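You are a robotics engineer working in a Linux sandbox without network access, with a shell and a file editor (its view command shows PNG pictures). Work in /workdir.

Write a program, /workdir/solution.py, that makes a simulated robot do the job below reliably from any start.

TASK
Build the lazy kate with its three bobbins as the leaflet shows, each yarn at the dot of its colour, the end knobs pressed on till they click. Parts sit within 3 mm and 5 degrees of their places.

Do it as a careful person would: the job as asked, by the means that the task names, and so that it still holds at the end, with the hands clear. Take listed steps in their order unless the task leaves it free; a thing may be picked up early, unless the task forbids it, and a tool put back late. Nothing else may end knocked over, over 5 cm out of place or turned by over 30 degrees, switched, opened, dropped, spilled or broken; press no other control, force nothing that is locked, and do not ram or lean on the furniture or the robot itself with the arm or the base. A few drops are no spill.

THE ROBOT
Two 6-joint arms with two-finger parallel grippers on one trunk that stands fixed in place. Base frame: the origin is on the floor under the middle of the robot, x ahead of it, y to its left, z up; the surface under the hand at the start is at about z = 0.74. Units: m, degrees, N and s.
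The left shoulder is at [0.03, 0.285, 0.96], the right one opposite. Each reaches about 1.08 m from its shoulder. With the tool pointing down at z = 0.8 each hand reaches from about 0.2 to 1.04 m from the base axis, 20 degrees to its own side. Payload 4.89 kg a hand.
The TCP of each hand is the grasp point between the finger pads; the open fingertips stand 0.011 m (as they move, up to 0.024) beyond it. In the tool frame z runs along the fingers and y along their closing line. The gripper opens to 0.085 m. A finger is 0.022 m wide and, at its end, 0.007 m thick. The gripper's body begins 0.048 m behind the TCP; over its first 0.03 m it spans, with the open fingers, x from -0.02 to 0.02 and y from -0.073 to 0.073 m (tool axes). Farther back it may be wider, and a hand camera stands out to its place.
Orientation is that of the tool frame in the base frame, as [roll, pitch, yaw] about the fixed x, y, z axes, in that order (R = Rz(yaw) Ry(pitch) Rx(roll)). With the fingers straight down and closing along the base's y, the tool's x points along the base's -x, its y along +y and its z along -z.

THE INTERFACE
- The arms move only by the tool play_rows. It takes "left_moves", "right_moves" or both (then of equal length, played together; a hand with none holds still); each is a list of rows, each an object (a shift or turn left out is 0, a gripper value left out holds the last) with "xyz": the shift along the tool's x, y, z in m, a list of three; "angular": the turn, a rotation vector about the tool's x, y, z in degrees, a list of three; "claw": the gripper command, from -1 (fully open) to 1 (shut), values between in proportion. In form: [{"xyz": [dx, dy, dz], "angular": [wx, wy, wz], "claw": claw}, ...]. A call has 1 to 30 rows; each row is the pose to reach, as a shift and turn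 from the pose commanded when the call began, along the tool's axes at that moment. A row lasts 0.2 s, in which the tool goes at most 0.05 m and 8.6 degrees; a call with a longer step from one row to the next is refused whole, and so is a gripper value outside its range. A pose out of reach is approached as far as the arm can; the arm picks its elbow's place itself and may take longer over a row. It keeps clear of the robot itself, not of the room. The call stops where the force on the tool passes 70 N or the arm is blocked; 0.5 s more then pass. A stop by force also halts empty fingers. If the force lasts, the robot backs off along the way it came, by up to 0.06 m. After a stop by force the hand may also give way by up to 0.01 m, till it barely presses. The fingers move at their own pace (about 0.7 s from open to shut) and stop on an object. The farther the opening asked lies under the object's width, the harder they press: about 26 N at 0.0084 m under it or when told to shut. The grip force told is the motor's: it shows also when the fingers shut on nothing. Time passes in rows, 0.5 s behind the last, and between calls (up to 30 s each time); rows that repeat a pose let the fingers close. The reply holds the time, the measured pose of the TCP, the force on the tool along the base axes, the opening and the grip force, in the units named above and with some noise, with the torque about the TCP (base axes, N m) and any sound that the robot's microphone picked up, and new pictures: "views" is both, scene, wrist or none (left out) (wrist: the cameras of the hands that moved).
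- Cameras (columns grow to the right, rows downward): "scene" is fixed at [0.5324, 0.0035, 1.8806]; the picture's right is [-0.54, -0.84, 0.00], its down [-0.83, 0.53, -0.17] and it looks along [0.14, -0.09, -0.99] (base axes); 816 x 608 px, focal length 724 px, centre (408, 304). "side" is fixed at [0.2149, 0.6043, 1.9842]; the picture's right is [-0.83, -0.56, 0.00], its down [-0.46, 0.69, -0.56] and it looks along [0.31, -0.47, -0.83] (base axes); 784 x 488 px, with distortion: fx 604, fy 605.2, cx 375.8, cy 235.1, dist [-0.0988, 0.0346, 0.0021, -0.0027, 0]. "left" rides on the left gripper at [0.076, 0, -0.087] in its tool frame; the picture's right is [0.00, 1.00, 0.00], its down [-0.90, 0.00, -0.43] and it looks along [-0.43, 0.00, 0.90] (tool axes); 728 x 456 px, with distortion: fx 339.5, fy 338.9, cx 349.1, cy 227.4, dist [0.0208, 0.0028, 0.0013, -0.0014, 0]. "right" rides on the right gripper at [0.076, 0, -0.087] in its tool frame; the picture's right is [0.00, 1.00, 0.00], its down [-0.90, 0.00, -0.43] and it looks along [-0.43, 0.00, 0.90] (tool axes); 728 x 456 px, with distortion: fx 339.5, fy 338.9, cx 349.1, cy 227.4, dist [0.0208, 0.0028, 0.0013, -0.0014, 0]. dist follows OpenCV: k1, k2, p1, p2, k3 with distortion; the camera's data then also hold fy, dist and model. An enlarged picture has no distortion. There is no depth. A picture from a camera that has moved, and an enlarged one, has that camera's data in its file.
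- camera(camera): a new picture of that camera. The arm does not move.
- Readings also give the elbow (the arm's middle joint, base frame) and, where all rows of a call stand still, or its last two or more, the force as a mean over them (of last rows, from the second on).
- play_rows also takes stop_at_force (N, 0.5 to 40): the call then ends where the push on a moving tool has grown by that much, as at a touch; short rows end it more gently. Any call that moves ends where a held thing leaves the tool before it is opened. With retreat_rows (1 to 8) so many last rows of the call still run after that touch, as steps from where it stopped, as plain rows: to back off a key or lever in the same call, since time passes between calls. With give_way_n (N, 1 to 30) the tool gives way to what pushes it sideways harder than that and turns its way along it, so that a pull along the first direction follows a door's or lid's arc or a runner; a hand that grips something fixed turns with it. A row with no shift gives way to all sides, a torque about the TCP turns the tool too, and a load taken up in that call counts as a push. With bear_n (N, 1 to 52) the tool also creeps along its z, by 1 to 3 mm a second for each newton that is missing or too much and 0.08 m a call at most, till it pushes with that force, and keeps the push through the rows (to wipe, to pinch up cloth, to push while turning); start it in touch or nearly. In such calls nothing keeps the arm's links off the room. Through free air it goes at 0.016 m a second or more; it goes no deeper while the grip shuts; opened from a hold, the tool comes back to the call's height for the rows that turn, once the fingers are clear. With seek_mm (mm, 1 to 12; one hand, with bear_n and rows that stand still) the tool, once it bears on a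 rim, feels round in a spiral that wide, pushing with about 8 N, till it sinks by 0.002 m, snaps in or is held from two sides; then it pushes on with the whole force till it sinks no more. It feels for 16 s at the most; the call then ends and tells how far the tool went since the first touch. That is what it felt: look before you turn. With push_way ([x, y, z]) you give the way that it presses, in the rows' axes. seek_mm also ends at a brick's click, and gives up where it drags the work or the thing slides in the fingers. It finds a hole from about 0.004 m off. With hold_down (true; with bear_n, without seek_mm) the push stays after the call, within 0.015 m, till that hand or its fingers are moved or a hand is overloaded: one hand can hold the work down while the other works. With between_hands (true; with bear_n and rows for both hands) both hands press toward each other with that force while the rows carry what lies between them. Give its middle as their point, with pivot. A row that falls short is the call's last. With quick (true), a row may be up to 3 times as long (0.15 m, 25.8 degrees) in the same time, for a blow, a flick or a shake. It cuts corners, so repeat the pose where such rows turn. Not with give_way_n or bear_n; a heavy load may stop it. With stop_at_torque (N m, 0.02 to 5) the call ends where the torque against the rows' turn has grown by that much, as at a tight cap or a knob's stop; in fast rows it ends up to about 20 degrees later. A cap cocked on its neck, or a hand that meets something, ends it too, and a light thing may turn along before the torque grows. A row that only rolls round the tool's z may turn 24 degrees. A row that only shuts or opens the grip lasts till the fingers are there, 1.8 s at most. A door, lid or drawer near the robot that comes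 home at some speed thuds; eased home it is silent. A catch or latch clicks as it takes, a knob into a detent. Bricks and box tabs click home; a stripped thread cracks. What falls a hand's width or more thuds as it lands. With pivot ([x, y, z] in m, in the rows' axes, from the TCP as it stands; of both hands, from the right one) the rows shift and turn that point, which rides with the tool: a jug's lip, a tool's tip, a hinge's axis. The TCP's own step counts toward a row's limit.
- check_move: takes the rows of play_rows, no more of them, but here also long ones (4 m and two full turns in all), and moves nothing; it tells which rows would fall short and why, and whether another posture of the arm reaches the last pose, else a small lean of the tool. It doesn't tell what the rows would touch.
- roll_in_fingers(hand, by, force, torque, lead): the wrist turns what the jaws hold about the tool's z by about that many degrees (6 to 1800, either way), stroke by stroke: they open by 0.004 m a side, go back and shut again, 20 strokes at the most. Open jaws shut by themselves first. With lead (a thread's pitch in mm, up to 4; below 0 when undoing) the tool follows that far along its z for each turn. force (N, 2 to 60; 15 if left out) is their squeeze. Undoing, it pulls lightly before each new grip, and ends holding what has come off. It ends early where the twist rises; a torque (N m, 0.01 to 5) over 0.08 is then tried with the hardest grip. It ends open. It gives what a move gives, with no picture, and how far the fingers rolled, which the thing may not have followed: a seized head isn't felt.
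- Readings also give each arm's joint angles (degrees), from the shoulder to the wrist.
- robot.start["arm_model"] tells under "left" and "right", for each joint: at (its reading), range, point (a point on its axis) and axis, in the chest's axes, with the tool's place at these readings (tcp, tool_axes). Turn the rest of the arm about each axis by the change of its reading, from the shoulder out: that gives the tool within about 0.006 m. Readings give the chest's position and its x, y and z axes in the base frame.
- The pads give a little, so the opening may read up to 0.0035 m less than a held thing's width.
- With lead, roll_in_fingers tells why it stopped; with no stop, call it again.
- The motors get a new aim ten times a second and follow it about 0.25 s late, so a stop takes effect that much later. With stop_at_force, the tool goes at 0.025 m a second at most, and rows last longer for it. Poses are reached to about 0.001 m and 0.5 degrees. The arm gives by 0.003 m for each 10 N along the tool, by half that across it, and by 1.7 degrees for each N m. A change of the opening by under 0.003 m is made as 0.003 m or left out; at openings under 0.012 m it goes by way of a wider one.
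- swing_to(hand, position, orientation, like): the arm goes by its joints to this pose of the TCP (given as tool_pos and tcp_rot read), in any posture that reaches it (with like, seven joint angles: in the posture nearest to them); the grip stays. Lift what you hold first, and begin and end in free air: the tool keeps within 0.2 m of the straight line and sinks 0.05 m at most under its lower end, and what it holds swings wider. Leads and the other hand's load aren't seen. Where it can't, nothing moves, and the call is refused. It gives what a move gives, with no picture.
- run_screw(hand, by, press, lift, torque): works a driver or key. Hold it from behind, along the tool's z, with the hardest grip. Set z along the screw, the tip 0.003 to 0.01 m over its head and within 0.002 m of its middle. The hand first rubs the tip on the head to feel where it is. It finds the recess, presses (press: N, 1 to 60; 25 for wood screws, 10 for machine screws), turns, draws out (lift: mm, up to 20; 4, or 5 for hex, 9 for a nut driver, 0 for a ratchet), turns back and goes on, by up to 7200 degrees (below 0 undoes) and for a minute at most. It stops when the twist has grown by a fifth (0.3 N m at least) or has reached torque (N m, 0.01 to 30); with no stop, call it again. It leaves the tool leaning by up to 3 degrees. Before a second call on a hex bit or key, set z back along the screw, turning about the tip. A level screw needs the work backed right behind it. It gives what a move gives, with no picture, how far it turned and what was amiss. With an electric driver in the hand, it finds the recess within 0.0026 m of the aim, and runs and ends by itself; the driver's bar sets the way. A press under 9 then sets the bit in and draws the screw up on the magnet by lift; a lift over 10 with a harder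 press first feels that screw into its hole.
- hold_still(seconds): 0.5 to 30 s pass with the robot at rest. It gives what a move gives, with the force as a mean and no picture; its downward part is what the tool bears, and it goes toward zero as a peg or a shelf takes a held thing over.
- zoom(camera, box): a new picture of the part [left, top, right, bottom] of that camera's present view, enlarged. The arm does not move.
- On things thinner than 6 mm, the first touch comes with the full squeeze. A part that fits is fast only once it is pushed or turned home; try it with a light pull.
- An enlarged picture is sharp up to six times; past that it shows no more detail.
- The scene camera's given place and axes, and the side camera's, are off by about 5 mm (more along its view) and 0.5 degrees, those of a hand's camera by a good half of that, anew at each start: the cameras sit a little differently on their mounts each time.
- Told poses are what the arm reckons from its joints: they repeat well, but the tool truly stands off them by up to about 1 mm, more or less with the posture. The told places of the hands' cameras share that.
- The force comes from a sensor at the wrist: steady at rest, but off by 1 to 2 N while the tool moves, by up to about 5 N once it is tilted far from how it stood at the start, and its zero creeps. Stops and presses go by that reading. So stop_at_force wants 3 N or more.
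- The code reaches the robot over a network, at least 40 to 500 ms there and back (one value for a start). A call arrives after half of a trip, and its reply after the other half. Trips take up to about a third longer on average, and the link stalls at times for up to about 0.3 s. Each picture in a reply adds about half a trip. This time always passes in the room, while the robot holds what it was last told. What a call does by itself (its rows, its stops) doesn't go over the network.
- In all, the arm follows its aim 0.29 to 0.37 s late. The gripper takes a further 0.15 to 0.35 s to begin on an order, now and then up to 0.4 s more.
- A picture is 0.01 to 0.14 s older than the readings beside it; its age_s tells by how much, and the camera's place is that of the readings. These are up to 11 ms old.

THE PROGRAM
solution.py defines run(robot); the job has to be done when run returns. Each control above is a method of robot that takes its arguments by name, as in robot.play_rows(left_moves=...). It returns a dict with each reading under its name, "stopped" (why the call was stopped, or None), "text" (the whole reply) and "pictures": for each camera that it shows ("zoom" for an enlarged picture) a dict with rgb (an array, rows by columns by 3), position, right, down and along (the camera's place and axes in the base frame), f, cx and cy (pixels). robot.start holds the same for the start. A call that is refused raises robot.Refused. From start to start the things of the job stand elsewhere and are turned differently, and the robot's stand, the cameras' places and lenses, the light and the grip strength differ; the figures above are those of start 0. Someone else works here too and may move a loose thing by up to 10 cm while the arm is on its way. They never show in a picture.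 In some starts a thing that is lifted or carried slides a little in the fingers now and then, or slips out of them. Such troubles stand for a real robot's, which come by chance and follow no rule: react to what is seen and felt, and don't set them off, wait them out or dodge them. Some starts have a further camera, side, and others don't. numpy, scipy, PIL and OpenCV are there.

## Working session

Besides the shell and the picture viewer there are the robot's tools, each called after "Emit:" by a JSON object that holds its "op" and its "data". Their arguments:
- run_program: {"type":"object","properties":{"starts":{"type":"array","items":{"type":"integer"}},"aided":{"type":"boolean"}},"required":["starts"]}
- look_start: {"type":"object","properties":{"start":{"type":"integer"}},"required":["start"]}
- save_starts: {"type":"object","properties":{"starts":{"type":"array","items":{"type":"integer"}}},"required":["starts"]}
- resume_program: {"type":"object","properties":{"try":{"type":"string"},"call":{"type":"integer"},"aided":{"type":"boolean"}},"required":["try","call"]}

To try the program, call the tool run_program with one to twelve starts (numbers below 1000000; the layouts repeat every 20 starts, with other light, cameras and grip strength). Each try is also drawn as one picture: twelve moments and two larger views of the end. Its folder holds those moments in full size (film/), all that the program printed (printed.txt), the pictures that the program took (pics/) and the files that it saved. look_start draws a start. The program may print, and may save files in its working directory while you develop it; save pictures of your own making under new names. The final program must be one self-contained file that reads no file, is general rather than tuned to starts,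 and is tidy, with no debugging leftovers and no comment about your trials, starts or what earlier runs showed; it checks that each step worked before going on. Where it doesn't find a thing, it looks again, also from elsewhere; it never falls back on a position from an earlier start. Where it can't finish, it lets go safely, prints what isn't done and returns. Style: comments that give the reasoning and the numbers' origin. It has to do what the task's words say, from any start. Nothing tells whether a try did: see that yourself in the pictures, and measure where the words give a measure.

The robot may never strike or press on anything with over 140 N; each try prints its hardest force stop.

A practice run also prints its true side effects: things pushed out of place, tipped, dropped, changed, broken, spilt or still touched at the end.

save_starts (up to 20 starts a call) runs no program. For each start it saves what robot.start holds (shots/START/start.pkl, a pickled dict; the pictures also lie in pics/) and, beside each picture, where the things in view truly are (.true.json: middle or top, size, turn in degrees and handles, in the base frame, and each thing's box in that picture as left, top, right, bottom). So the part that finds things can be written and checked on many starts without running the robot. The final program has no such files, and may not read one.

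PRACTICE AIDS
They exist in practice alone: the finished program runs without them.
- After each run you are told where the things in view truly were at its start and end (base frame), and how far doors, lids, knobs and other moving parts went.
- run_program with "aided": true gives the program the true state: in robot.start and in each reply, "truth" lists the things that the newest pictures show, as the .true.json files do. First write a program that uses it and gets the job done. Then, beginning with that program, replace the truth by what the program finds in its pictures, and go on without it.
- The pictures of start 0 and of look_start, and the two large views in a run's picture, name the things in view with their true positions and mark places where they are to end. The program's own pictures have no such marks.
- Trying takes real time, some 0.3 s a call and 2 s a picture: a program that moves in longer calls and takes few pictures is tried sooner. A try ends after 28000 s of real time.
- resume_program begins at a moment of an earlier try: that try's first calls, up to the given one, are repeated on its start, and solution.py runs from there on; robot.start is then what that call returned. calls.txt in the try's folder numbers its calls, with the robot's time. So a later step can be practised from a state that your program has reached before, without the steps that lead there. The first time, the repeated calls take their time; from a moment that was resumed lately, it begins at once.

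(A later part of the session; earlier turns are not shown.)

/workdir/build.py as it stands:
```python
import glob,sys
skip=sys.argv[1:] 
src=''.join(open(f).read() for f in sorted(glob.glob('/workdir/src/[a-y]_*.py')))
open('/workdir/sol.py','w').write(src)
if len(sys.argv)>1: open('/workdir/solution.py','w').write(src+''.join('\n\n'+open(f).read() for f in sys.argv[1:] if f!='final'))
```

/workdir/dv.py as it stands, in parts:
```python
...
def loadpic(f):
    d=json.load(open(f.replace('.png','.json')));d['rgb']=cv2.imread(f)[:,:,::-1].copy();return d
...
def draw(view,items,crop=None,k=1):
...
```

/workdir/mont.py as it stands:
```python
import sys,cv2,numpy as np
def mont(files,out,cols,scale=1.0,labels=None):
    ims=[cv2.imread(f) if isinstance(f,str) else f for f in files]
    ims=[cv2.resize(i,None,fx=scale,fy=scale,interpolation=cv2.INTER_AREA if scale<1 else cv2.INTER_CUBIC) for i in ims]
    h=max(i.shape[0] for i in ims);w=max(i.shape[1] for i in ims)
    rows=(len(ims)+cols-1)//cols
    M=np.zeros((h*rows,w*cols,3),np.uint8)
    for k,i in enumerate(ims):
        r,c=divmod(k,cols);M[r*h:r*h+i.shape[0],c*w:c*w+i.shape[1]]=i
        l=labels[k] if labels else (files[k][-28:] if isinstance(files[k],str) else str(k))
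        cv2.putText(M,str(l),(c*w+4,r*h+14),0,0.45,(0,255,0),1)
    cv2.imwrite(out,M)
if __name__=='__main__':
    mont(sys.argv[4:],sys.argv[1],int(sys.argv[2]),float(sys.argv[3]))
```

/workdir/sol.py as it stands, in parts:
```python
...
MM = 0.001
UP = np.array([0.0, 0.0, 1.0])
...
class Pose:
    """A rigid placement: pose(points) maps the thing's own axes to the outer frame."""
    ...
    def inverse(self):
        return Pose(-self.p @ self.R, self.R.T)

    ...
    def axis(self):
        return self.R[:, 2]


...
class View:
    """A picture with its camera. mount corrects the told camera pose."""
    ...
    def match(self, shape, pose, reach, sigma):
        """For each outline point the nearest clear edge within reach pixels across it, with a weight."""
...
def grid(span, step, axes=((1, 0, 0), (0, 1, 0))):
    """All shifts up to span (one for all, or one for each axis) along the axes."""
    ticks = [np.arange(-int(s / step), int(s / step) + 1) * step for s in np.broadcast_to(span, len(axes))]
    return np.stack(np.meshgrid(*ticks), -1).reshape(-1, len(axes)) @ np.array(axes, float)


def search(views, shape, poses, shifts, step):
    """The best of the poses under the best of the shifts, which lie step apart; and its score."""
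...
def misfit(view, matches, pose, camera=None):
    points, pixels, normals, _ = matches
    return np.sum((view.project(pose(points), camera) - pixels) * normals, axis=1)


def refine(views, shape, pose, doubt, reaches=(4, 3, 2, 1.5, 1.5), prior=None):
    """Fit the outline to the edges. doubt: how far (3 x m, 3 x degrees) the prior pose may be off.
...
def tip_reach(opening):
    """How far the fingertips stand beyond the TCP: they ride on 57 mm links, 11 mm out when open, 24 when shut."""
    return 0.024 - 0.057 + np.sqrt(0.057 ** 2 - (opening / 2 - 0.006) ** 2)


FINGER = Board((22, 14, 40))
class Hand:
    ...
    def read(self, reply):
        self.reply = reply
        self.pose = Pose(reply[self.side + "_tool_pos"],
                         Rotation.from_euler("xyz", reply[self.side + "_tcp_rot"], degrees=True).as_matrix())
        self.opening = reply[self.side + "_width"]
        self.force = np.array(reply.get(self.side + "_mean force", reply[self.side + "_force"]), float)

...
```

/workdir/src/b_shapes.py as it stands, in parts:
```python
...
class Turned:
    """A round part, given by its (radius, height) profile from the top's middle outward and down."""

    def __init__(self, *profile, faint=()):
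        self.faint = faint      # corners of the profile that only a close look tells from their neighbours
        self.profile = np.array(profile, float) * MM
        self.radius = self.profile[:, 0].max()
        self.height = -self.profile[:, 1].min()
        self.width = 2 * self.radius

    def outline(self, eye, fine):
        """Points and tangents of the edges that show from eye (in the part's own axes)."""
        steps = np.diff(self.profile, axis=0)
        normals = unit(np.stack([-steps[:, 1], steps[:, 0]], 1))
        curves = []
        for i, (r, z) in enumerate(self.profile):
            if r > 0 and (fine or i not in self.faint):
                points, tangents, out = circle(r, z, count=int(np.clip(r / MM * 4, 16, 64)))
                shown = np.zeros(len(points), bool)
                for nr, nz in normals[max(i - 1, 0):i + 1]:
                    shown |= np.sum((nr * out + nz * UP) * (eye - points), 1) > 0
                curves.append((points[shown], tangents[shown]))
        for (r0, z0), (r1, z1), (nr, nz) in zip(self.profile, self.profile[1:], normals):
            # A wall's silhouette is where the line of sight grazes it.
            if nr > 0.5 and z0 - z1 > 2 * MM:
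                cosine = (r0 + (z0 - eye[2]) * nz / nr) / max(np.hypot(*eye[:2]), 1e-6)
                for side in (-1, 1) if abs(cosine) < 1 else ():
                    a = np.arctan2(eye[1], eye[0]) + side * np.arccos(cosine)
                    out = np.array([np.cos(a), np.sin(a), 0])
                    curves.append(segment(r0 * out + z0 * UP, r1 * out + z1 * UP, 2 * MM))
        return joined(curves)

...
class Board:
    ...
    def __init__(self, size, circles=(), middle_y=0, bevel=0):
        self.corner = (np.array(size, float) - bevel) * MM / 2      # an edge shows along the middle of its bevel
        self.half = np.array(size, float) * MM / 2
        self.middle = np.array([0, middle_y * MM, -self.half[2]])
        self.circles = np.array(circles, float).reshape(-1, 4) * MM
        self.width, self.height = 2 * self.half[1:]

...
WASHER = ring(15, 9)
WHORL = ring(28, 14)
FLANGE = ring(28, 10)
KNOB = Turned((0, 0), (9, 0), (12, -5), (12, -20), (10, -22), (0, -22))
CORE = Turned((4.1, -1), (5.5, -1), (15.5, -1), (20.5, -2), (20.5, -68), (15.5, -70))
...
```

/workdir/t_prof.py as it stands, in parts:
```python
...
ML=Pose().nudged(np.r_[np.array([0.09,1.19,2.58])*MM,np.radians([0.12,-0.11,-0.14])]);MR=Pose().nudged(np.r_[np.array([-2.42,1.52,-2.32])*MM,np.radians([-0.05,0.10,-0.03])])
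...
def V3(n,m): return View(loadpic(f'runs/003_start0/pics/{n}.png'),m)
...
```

View /workdir/v/a.png

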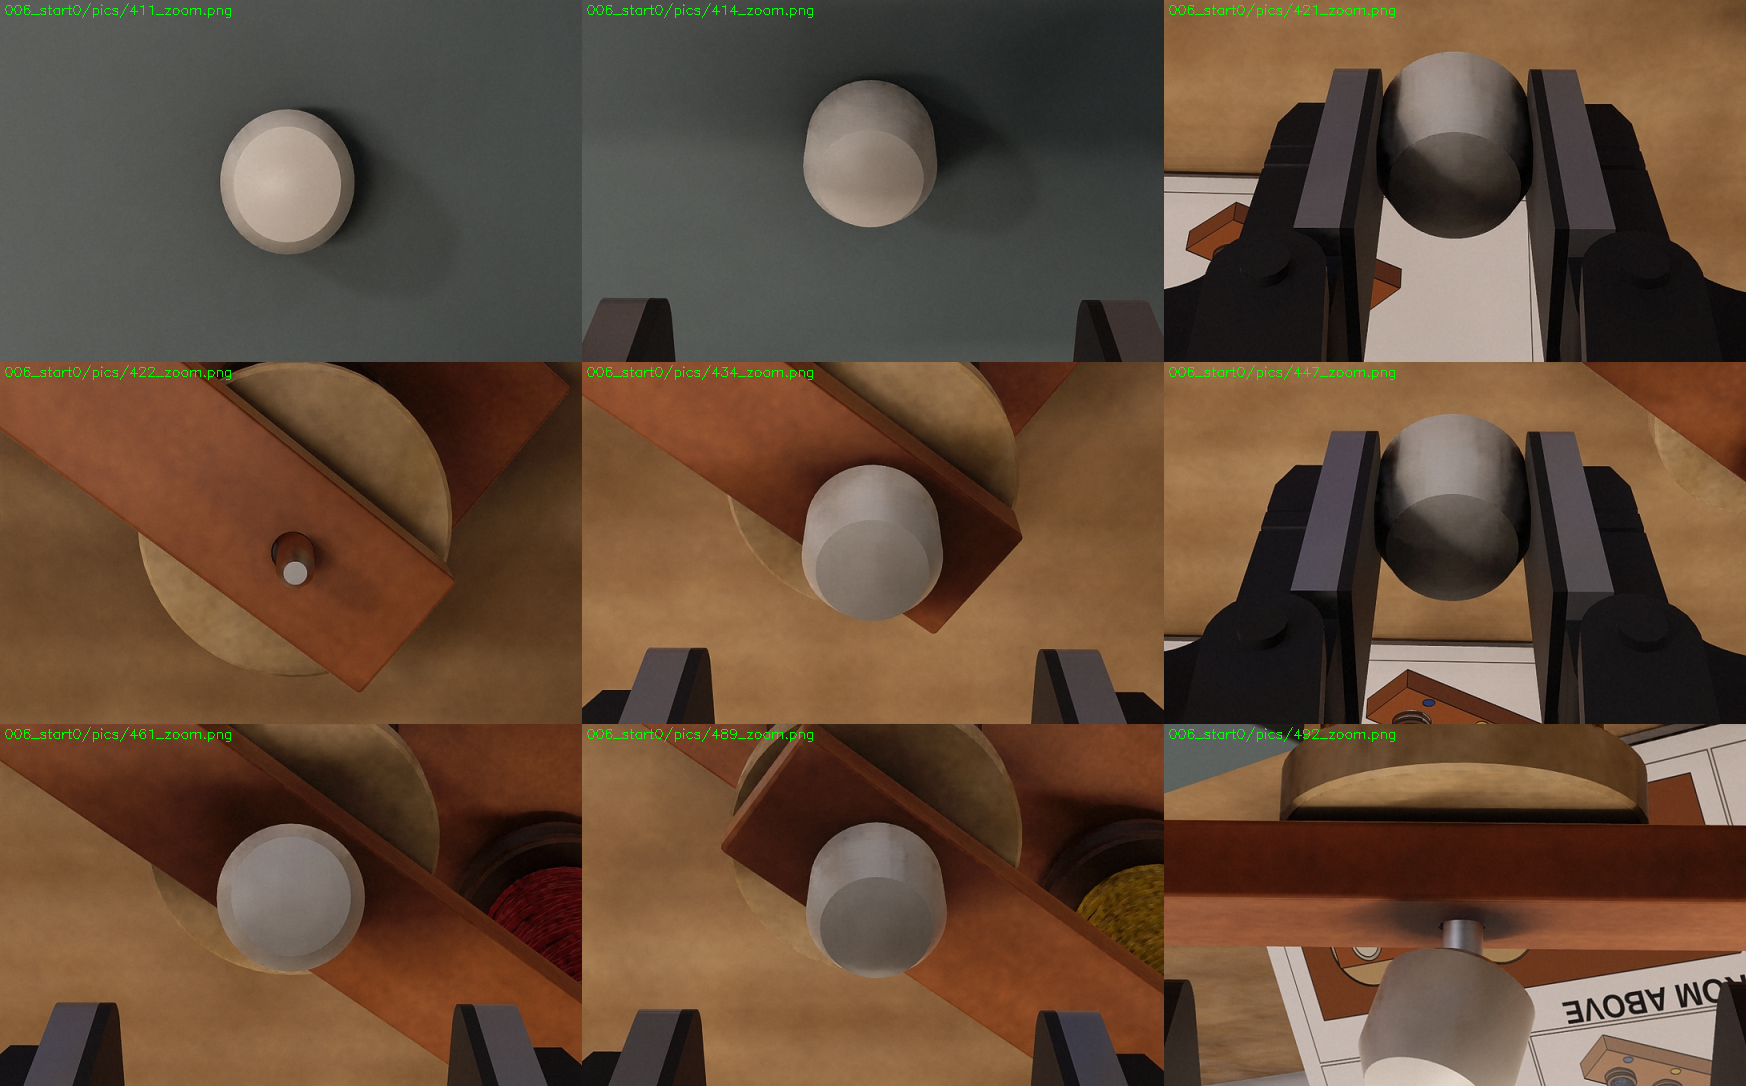

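```bash
cd /workdir && python - <<'E'
import re
s=open('src/b_shapes.py').read()
s=s.replace('''    def __init__(self, *profile, faint=()):
        self.faint = faint      # corners of the profile that only a close look tells from their neighbours
''','''    def __init__(self, *profile, faint=(), smooth=()):
        self.faint = faint      # corners of the profile that only a close look tells from their neighbours
        self.smooth = smooth    # rounded corners, which show only against what lies behind them
''')
s=s.replace('''                shown = np.zeros(len(points), bool)
                for nr, nz in normals[max(i - 1, 0):i + 1]:
                    shown |= np.sum((nr * out + nz * UP) * (eye - points), 1) > 0
''','''                facing = [np.sum((nr * out + nz * UP) * (eye - points), 1) > 0 for nr, nz in normals[max(i - 1, 0):i + 1]]
                shown = facing[0] ^ facing[-1] if i in self.smooth else facing[0] | facing[-1]
''')
open('src/b_shapes.py','w').write(s)
E
python build.py; cat > t_knob.py <<'E'
from t_prof import *
def P(n,m=ML): return View(loadpic(f'runs/006_start0/pics/{n}_zoom.png'),m)
def mk(x): return Turned((0,0),(x[0],0),(x[1],-x[2]),(x[1],-x[3]),(x[4],-x[5]),(0,-x[5]),smooth=(2,3,4))
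groups=[([P(411),P(414),V3('010_zoom',ML)],[0.649,0.3534,0.787]),([P(438),P(440)],[0.7182,0.3437,0.787]),([P(464),P(466)],[0.7871,0.3339,0.787])]
x=np.array([9,11.5,5,18.5,10,20.])
def cost(x,show=False):
    s=mk(x);tot=[];ims=[]
    for vs,g in groups:
        p,sh=refine(vs,s,Pose(g),[.003]*3+[0,0,0],(12,8,5,3,2,1.5,1.5))
        for v in vs:
            m=v.match(s,p,3,0.8);e=misfit(v,m,p);tot.append(np.mean(m[3]*np.exp(-(e/0.8)**2)))
            if show:
                im=draw(v,[(s,p)],25);ims.append(cv2.resize(im,None,fx=460/max(im.shape[:2]),fy=460/max(im.shape[:2]),interpolation=cv2.INTER_CUBIC))
        if show:print(p.p,sh)
    if show:mont(ims,'v/a.png',4)
    return np.mean(tot)
best=cost(x)
for st in(0.5,0.25,0.1):
  for it in range(3):
    for i in range(6):
        for d in(-st,st):
            y=x.copy();y[i]+=d;c=cost(y)
            if c>best:best,x=c,y
  print(st,x,best)
cost(x,True)
E
time python t_knob.py
```

```text
0.5 [ 9.  11.5  5.  19.  10.5 20.5] 0.6033329020272306
0.25 [ 9.   11.5   4.75 18.75 10.25 20.5 ] 0.6087474636381662
0.1 [ 9.   11.5   4.85 18.75 10.25 20.5 ] 0.6118243136725775
[0.6484 0.3535 0.787 ] 0.6173297762870789
[0.7178 0.3434 0.7868] 0.6870670318603516
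[0.7871 0.3338 0.787 ] 0.7992663383483887
real	0m12.245s
user	0m11.821s
sys	0m0.214s
```

View /workdir/v/a.png

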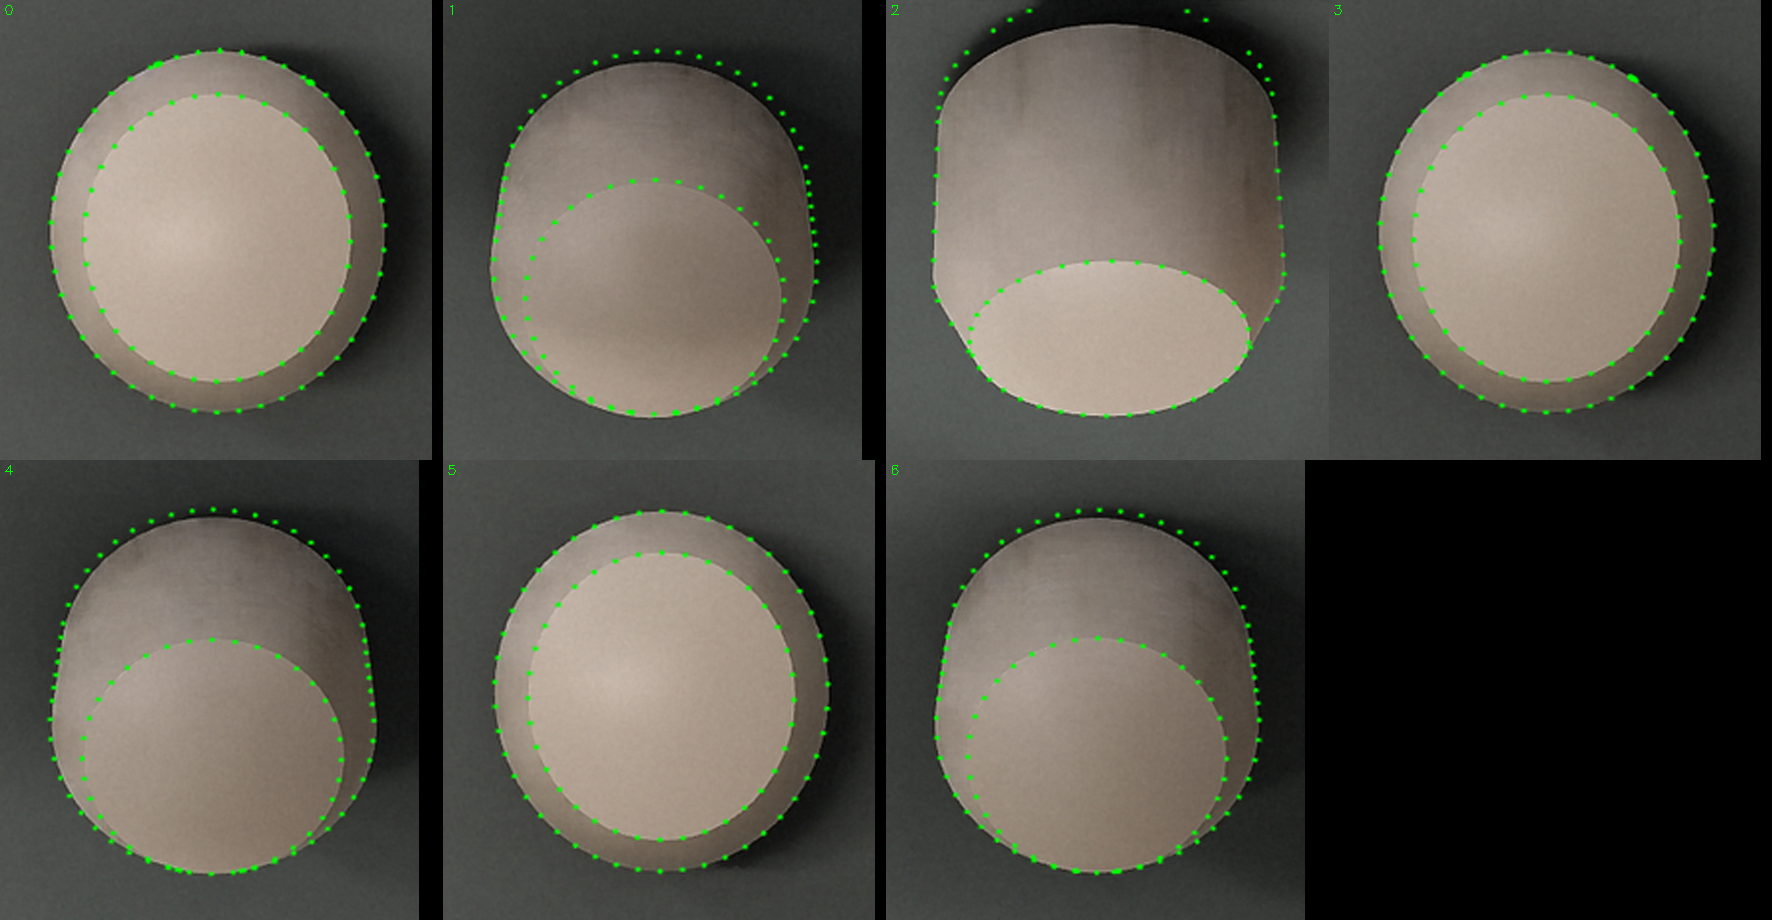

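```bash
cd /workdir && sed -i 's/x=np.array(\[9,11.5,5,18.5,10,20.\])/x=np.array([9,11.5,4.8,16.5,9.5,19.])/' t_knob.py && python t_knob.py
```

```text
0.5 [ 9.  11.5  4.8 17.   9.  19. ] 0.654089117065978
0.25 [ 9.   11.5   4.8  17.    9.   19.25] 0.6549681769858745
0.1 [ 9.   11.5   4.9  17.    9.   19.25] 0.6580481301207174
[0.6484 0.3535 0.787 ] 0.6682566404342651
[0.7178 0.3435 0.7868] 0.8112491965293884
[0.7871 0.3338 0.787 ] 0.8658291101455688
```

View /workdir/v/a.png

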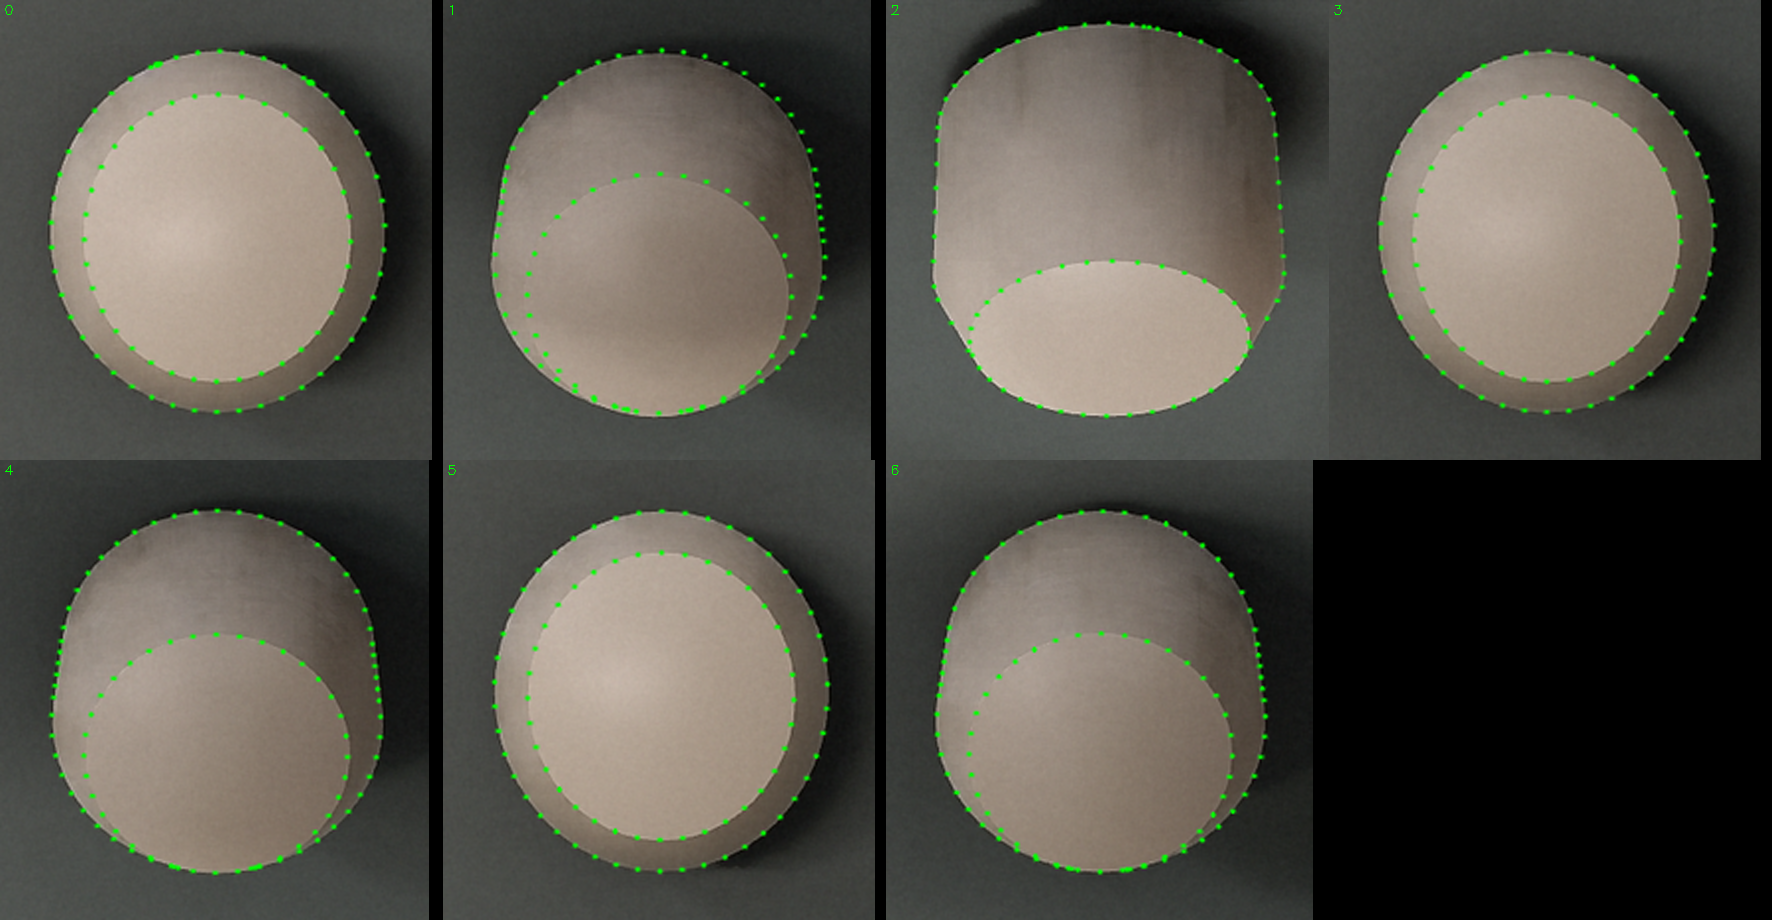

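```bash
cd /workdir && sed -i 's/^KNOB = .*/KNOB = Turned((0, 0), (9, 0), (11.5, -4.9), (11.5, -17), (9, -19), (0, -19), smooth=(2, 3, 4))/' src/b_shapes.py && python build.py && P=runs/006_start0/pics; python mont.py v/a.png 3 0.85 $P/252_zoom.png $P/254_zoom.png $P/260_zoom.png $P/272_zoom.png $P/274_zoom.png $P/283_zoom.png $P/293_zoom.png $P/303_zoom.png runs/003_start0/pics/047_zoom.png
```

```text
(no output)
```

View /workdir/v/a.png

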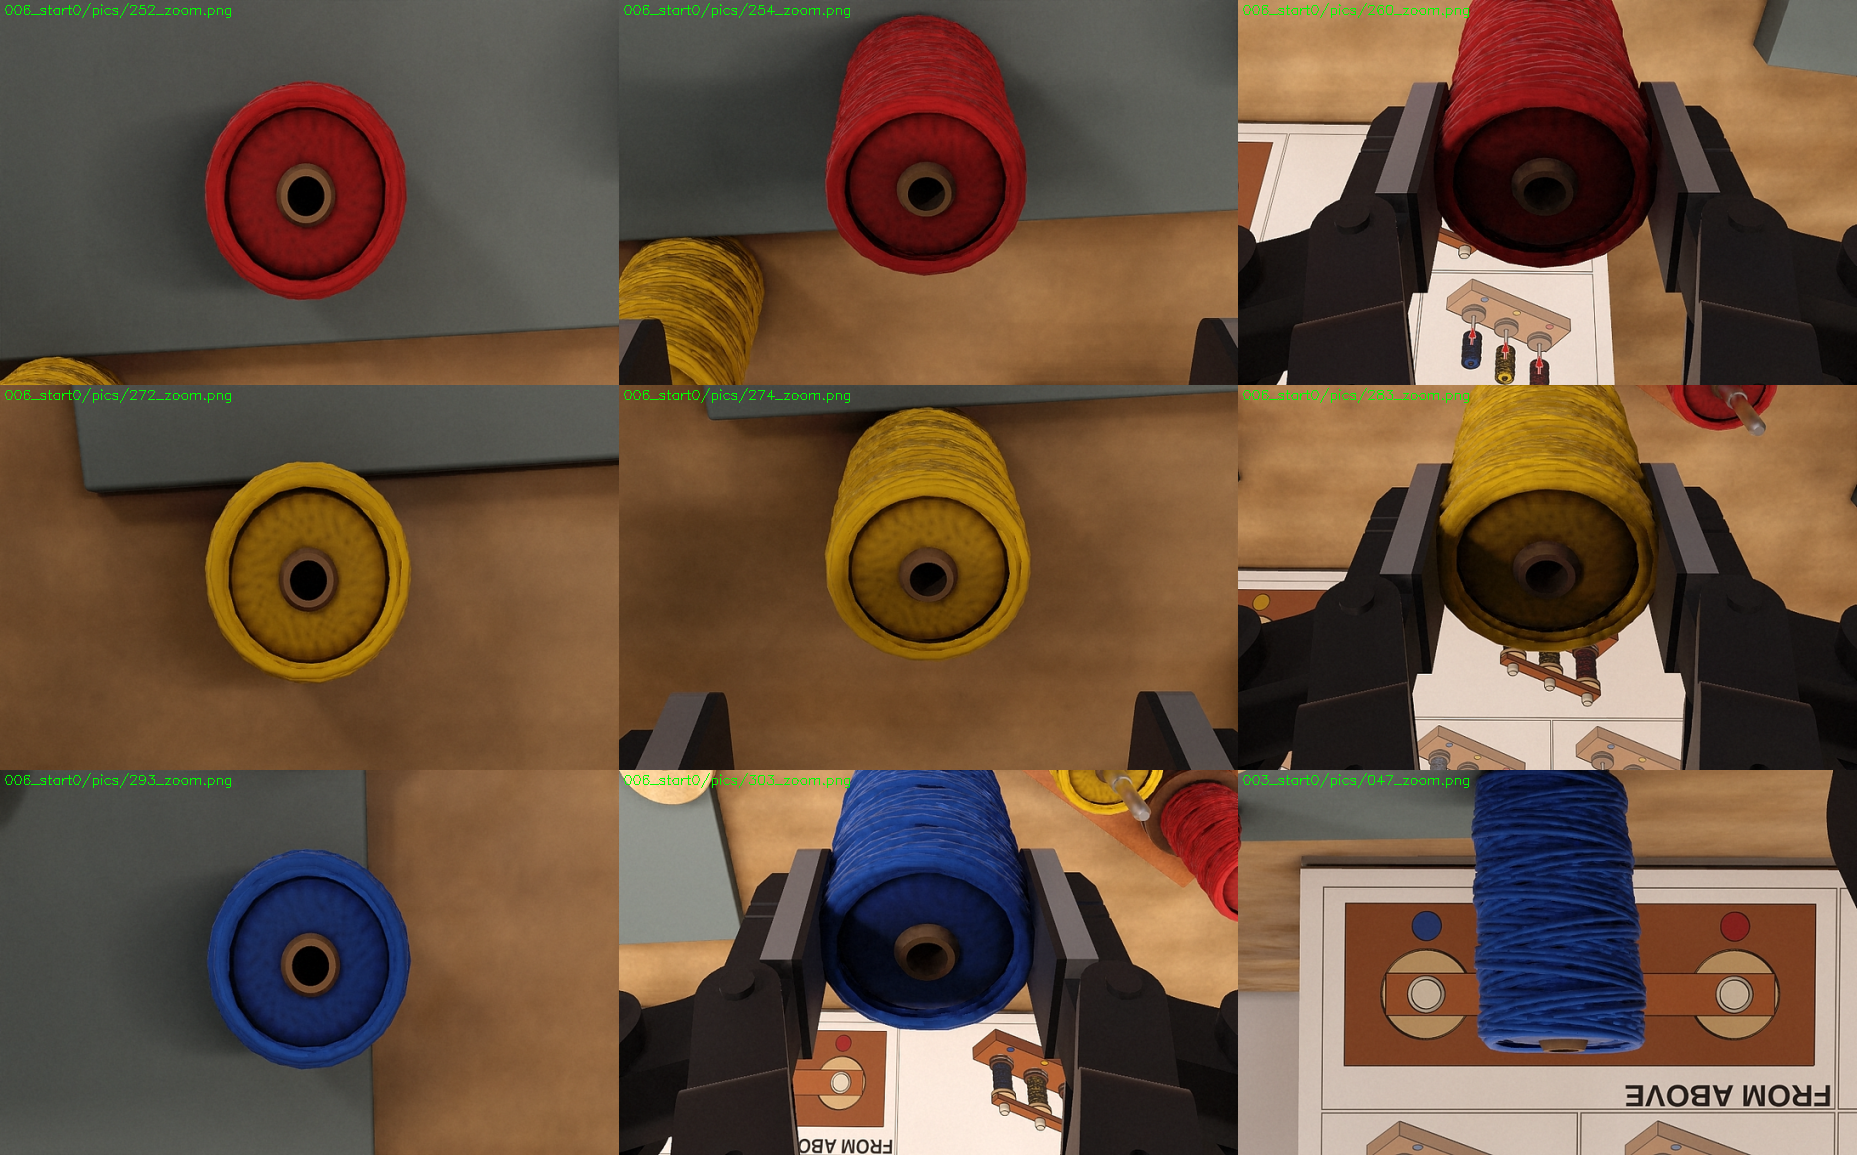

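```bash
cd /workdir && cat > t_core.py <<'E'
from t_prof import *
def P(n,m=MR): return View(loadpic(f'runs/006_start0/pics/{n}_zoom.png'),m)
def mk(x): return Turned((x[0],0),(x[1],0),(x[2],-x[3]),(x[4],-x[5]),(x[6],-x[7]),(x[8],-x[9]),(x[8],-70+x[9]),(x[6],-70+x[7]),(0,-70),smooth=(4,5,6,7))
groups=[([P(252),P(254)],[0.796,-0.367,0.822]),([P(272),P(274)],[0.864,-0.4388,0.81]),([P(293),P(295)],[0.7685,-0.256,0.822])]
x=np.array([3.8,5,6.1,2.5,16.5,1,19,0.5,21,2.5])
def cost(x,show=False):
    s=mk(x);tot=[];ims=[]
    for vs,g in groups:
        p,sh=refine(vs,s,Pose(g),[.003,.003,0.0005,0,0,0],(12,8,5,3,2,1.5,1.5))
        for v in vs:
            m=v.match(s,p,3,0.8);e=misfit(v,m,p);tot.append(np.mean(m[3]*np.exp(-(e/1.0)**2)))
            if show:
                im=draw(v,[(s,p)],25);ims.append(cv2.resize(im,None,fx=600/max(im.shape[:2]),fy=600/max(im.shape[:2]),interpolation=cv2.INTER_CUBIC))
        if show:print(p.p,sh)
    if show:mont(ims,'v/a.png',3)
    return np.mean(tot)
best=cost(x)
for st in(0.5,0.25,0.1):
  for it in range(3):
    for i in range(len(x)):
        for d in(-st,st):
            y=x.copy();y[i]+=d;c=cost(y)
            if c>best:best,x=c,y
  print(st,x,best)
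cost(x,True)
E
time python t_core.py
```

```text
0.5 [ 3.8  5.   6.1  2.5 16.   2.  19.   0.5 21.   3. ] 0.5057123430139886
0.25 [ 3.8   5.25  6.35  2.5  16.    1.75 19.    0.5  21.    2.75] 0.5385764118207576
0.1 [ 3.8   5.25  6.25  2.4  16.    1.75 19.    0.5  21.1   2.95] 0.563720942147469
[ 0.796  -0.3676  0.8218] 0.6302530169487
[ 0.864  -0.4391  0.8095] 0.6625789999961853
[ 0.7692 -0.2559  0.8214] 0.6299348473548889
real	0m22.873s
user	0m22.784s
sys	0m0.120s
```

View /workdir/v/a.png

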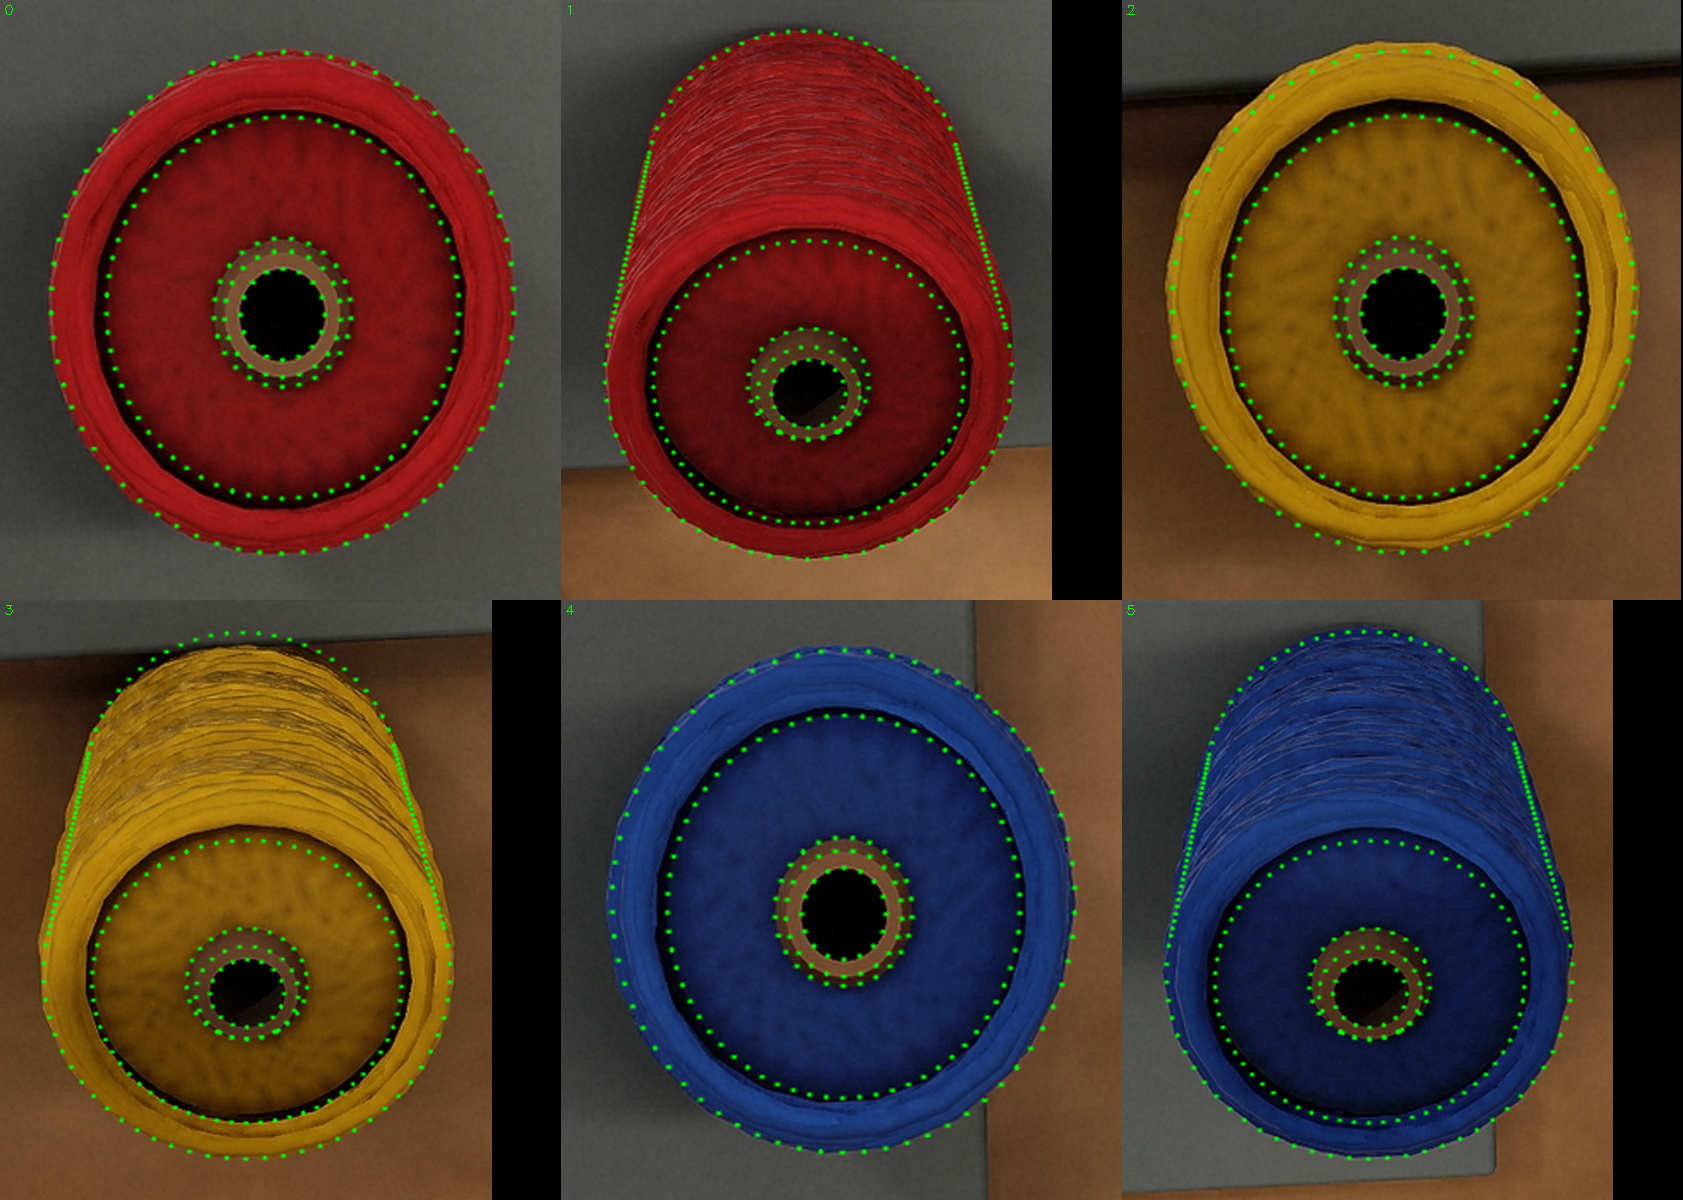

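```bash
cd /workdir && python - <<'E'
s=open('src/b_shapes.py').read()
import re
s=re.sub(r'CORE = .*\n','''CORE = Turned((3.8, 0), (5.25, 0), (6.25, -2.4), (16.8, -1.5), (19, -0.8), (21.2, -3), (21.2, -67), (19, -69.2), (0, -70),
              faint=(1,), smooth=(4, 5, 6, 7))
''',s)
open('src/b_shapes.py','w').write(s)
E
python build.py; cat > t_held.py <<'E'
from t_prof import *
CAM=None
def P(n,m): 
    v=View(loadpic(f'runs/006_start0/pics/{n}_zoom.png'),m)
    return v
def toolof(v,side):
    s=pickle.load(open('shots/0/start.pkl','rb'));st=View(s['pictures'][side])
    tool=Pose(s[side+'_tool_pos'],Rotation.from_euler('xyz',s[side+'_tcp_rot'],degrees=True).as_matrix())
    return v.told*(tool.inverse()*st.told).inverse()
flip=np.diag([-1.,1,-1])
cases=[(123,'left',WASHER,[0.1,0.06,16.5-1],0.030),(150,'left',WASHER,[-0.23,-0.07,15.9-1],0.030),(175,'left',WASHER,[-0.3,0.14,15.9-1],0.030),
(260,'right',CORE,[0.05,0,-2.6],0.042),(283,'right',CORE,[-0.44,-0.3,-3],0.042),(303,'right',CORE,[-0.4,-0.13,-1],0.042),
(421,'left',KNOB,[0.8,-0.35,8.5],0.023),(447,'left',KNOB,[0.5,0,9.2],0.023),(475,'left',KNOB,[0.1,0.5,8.6],0.023),
(200,'right',WHORL,[0,-0.2,7.8],0.056),(325,'right',FLANGE,[0.3,0,11.1],0.056),(347,'right',FLANGE,[0.2,0,12.2],0.056)]
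ims=[]
for n,side,shape,h,w in cases:
    v=P(n,ML if side=='left' else MR);T=toolof(v,side)
    v.blockers=[(FINGER,T*Pose([0,sg*(w/2+0.007),tip_reach(w)])) for sg in(-1,1)]
    g=T*Pose(np.array(h)*MM,flip)
    p,sc=search([v],shape,[g],grid(0.002,0.0004,np.eye(3)),0.0004)
    p,sh=refine([v],shape,p,[.002,.002,.002,2,2,2]);n_=T.inverse()*p
    print(n,h,n_.p*1000,np.degrees(n_.axis[:2]),round(sc,2),round(sh,2))
    v.rgb=255*(v.rgb/255)**0.6
    im=draw(v,[(shape,p)],25);ims.append(cv2.resize(im,None,fx=470/max(im.shape[:2]),fy=470/max(im.shape[:2]),interpolation=cv2.INTER_CUBIC))
mont(ims,'v/a.png',4)
E
python t_held.py
```

```text
123 [0.1, 0.06, 15.5] [-1.151  -0.809  17.3742] [0.7578 0.0682] 0.41 0.37
150 [-0.23, -0.07, 14.9] [-1.1567 -1.2104 16.4945] [ 0.6551 -0.5041] 0.42 0.35
175 [-0.3, 0.14, 14.9] [-1.8259 -0.6819 16.8818] [ 0.9067 -0.302 ] 0.42 0.37
260 [0.05, 0, -2.6] [ 1.3681 -0.5773 -3.5929] [ 1.0093 -0.1394] 0.57 0.51
283 [-0.44, -0.3, -3] [ 1.4093 -0.4889 -4.9406] [ 0.035  -0.1832] 0.5 0.56
303 [-0.4, -0.13, -1] [ 0.0491 -0.4501 -2.3334] [-0.8267  0.1797] 0.56 0.56
421 [0.8, -0.35, 8.5] [ 0.7058 -0.5541  8.1616] [0.0752 0.021 ] 0.62 0.79
447 [0.5, 0, 9.2] [ 0.5152 -0.5588  8.5121] [0.2434 0.0388] 0.63 0.84
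475 [0.1, 0.5, 8.6] [ 0.0488 -0.5638  8.2304] [-0.1098  0.0243] 0.62 0.78
200 [0, -0.2, 7.8] [-0.2027 -0.4077  8.1191] [-0.5127  0.1552] 0.6 0.72
325 [0.3, 0, 11.1] [-0.6021 -0.5588 10.4487] [-0.1522 -0.9944] 0.49 0.74
347 [0.2, 0, 12.2] [-0.7777 -0.4202 12.5255] [0.1186 0.2855] 0.49 0.69
```

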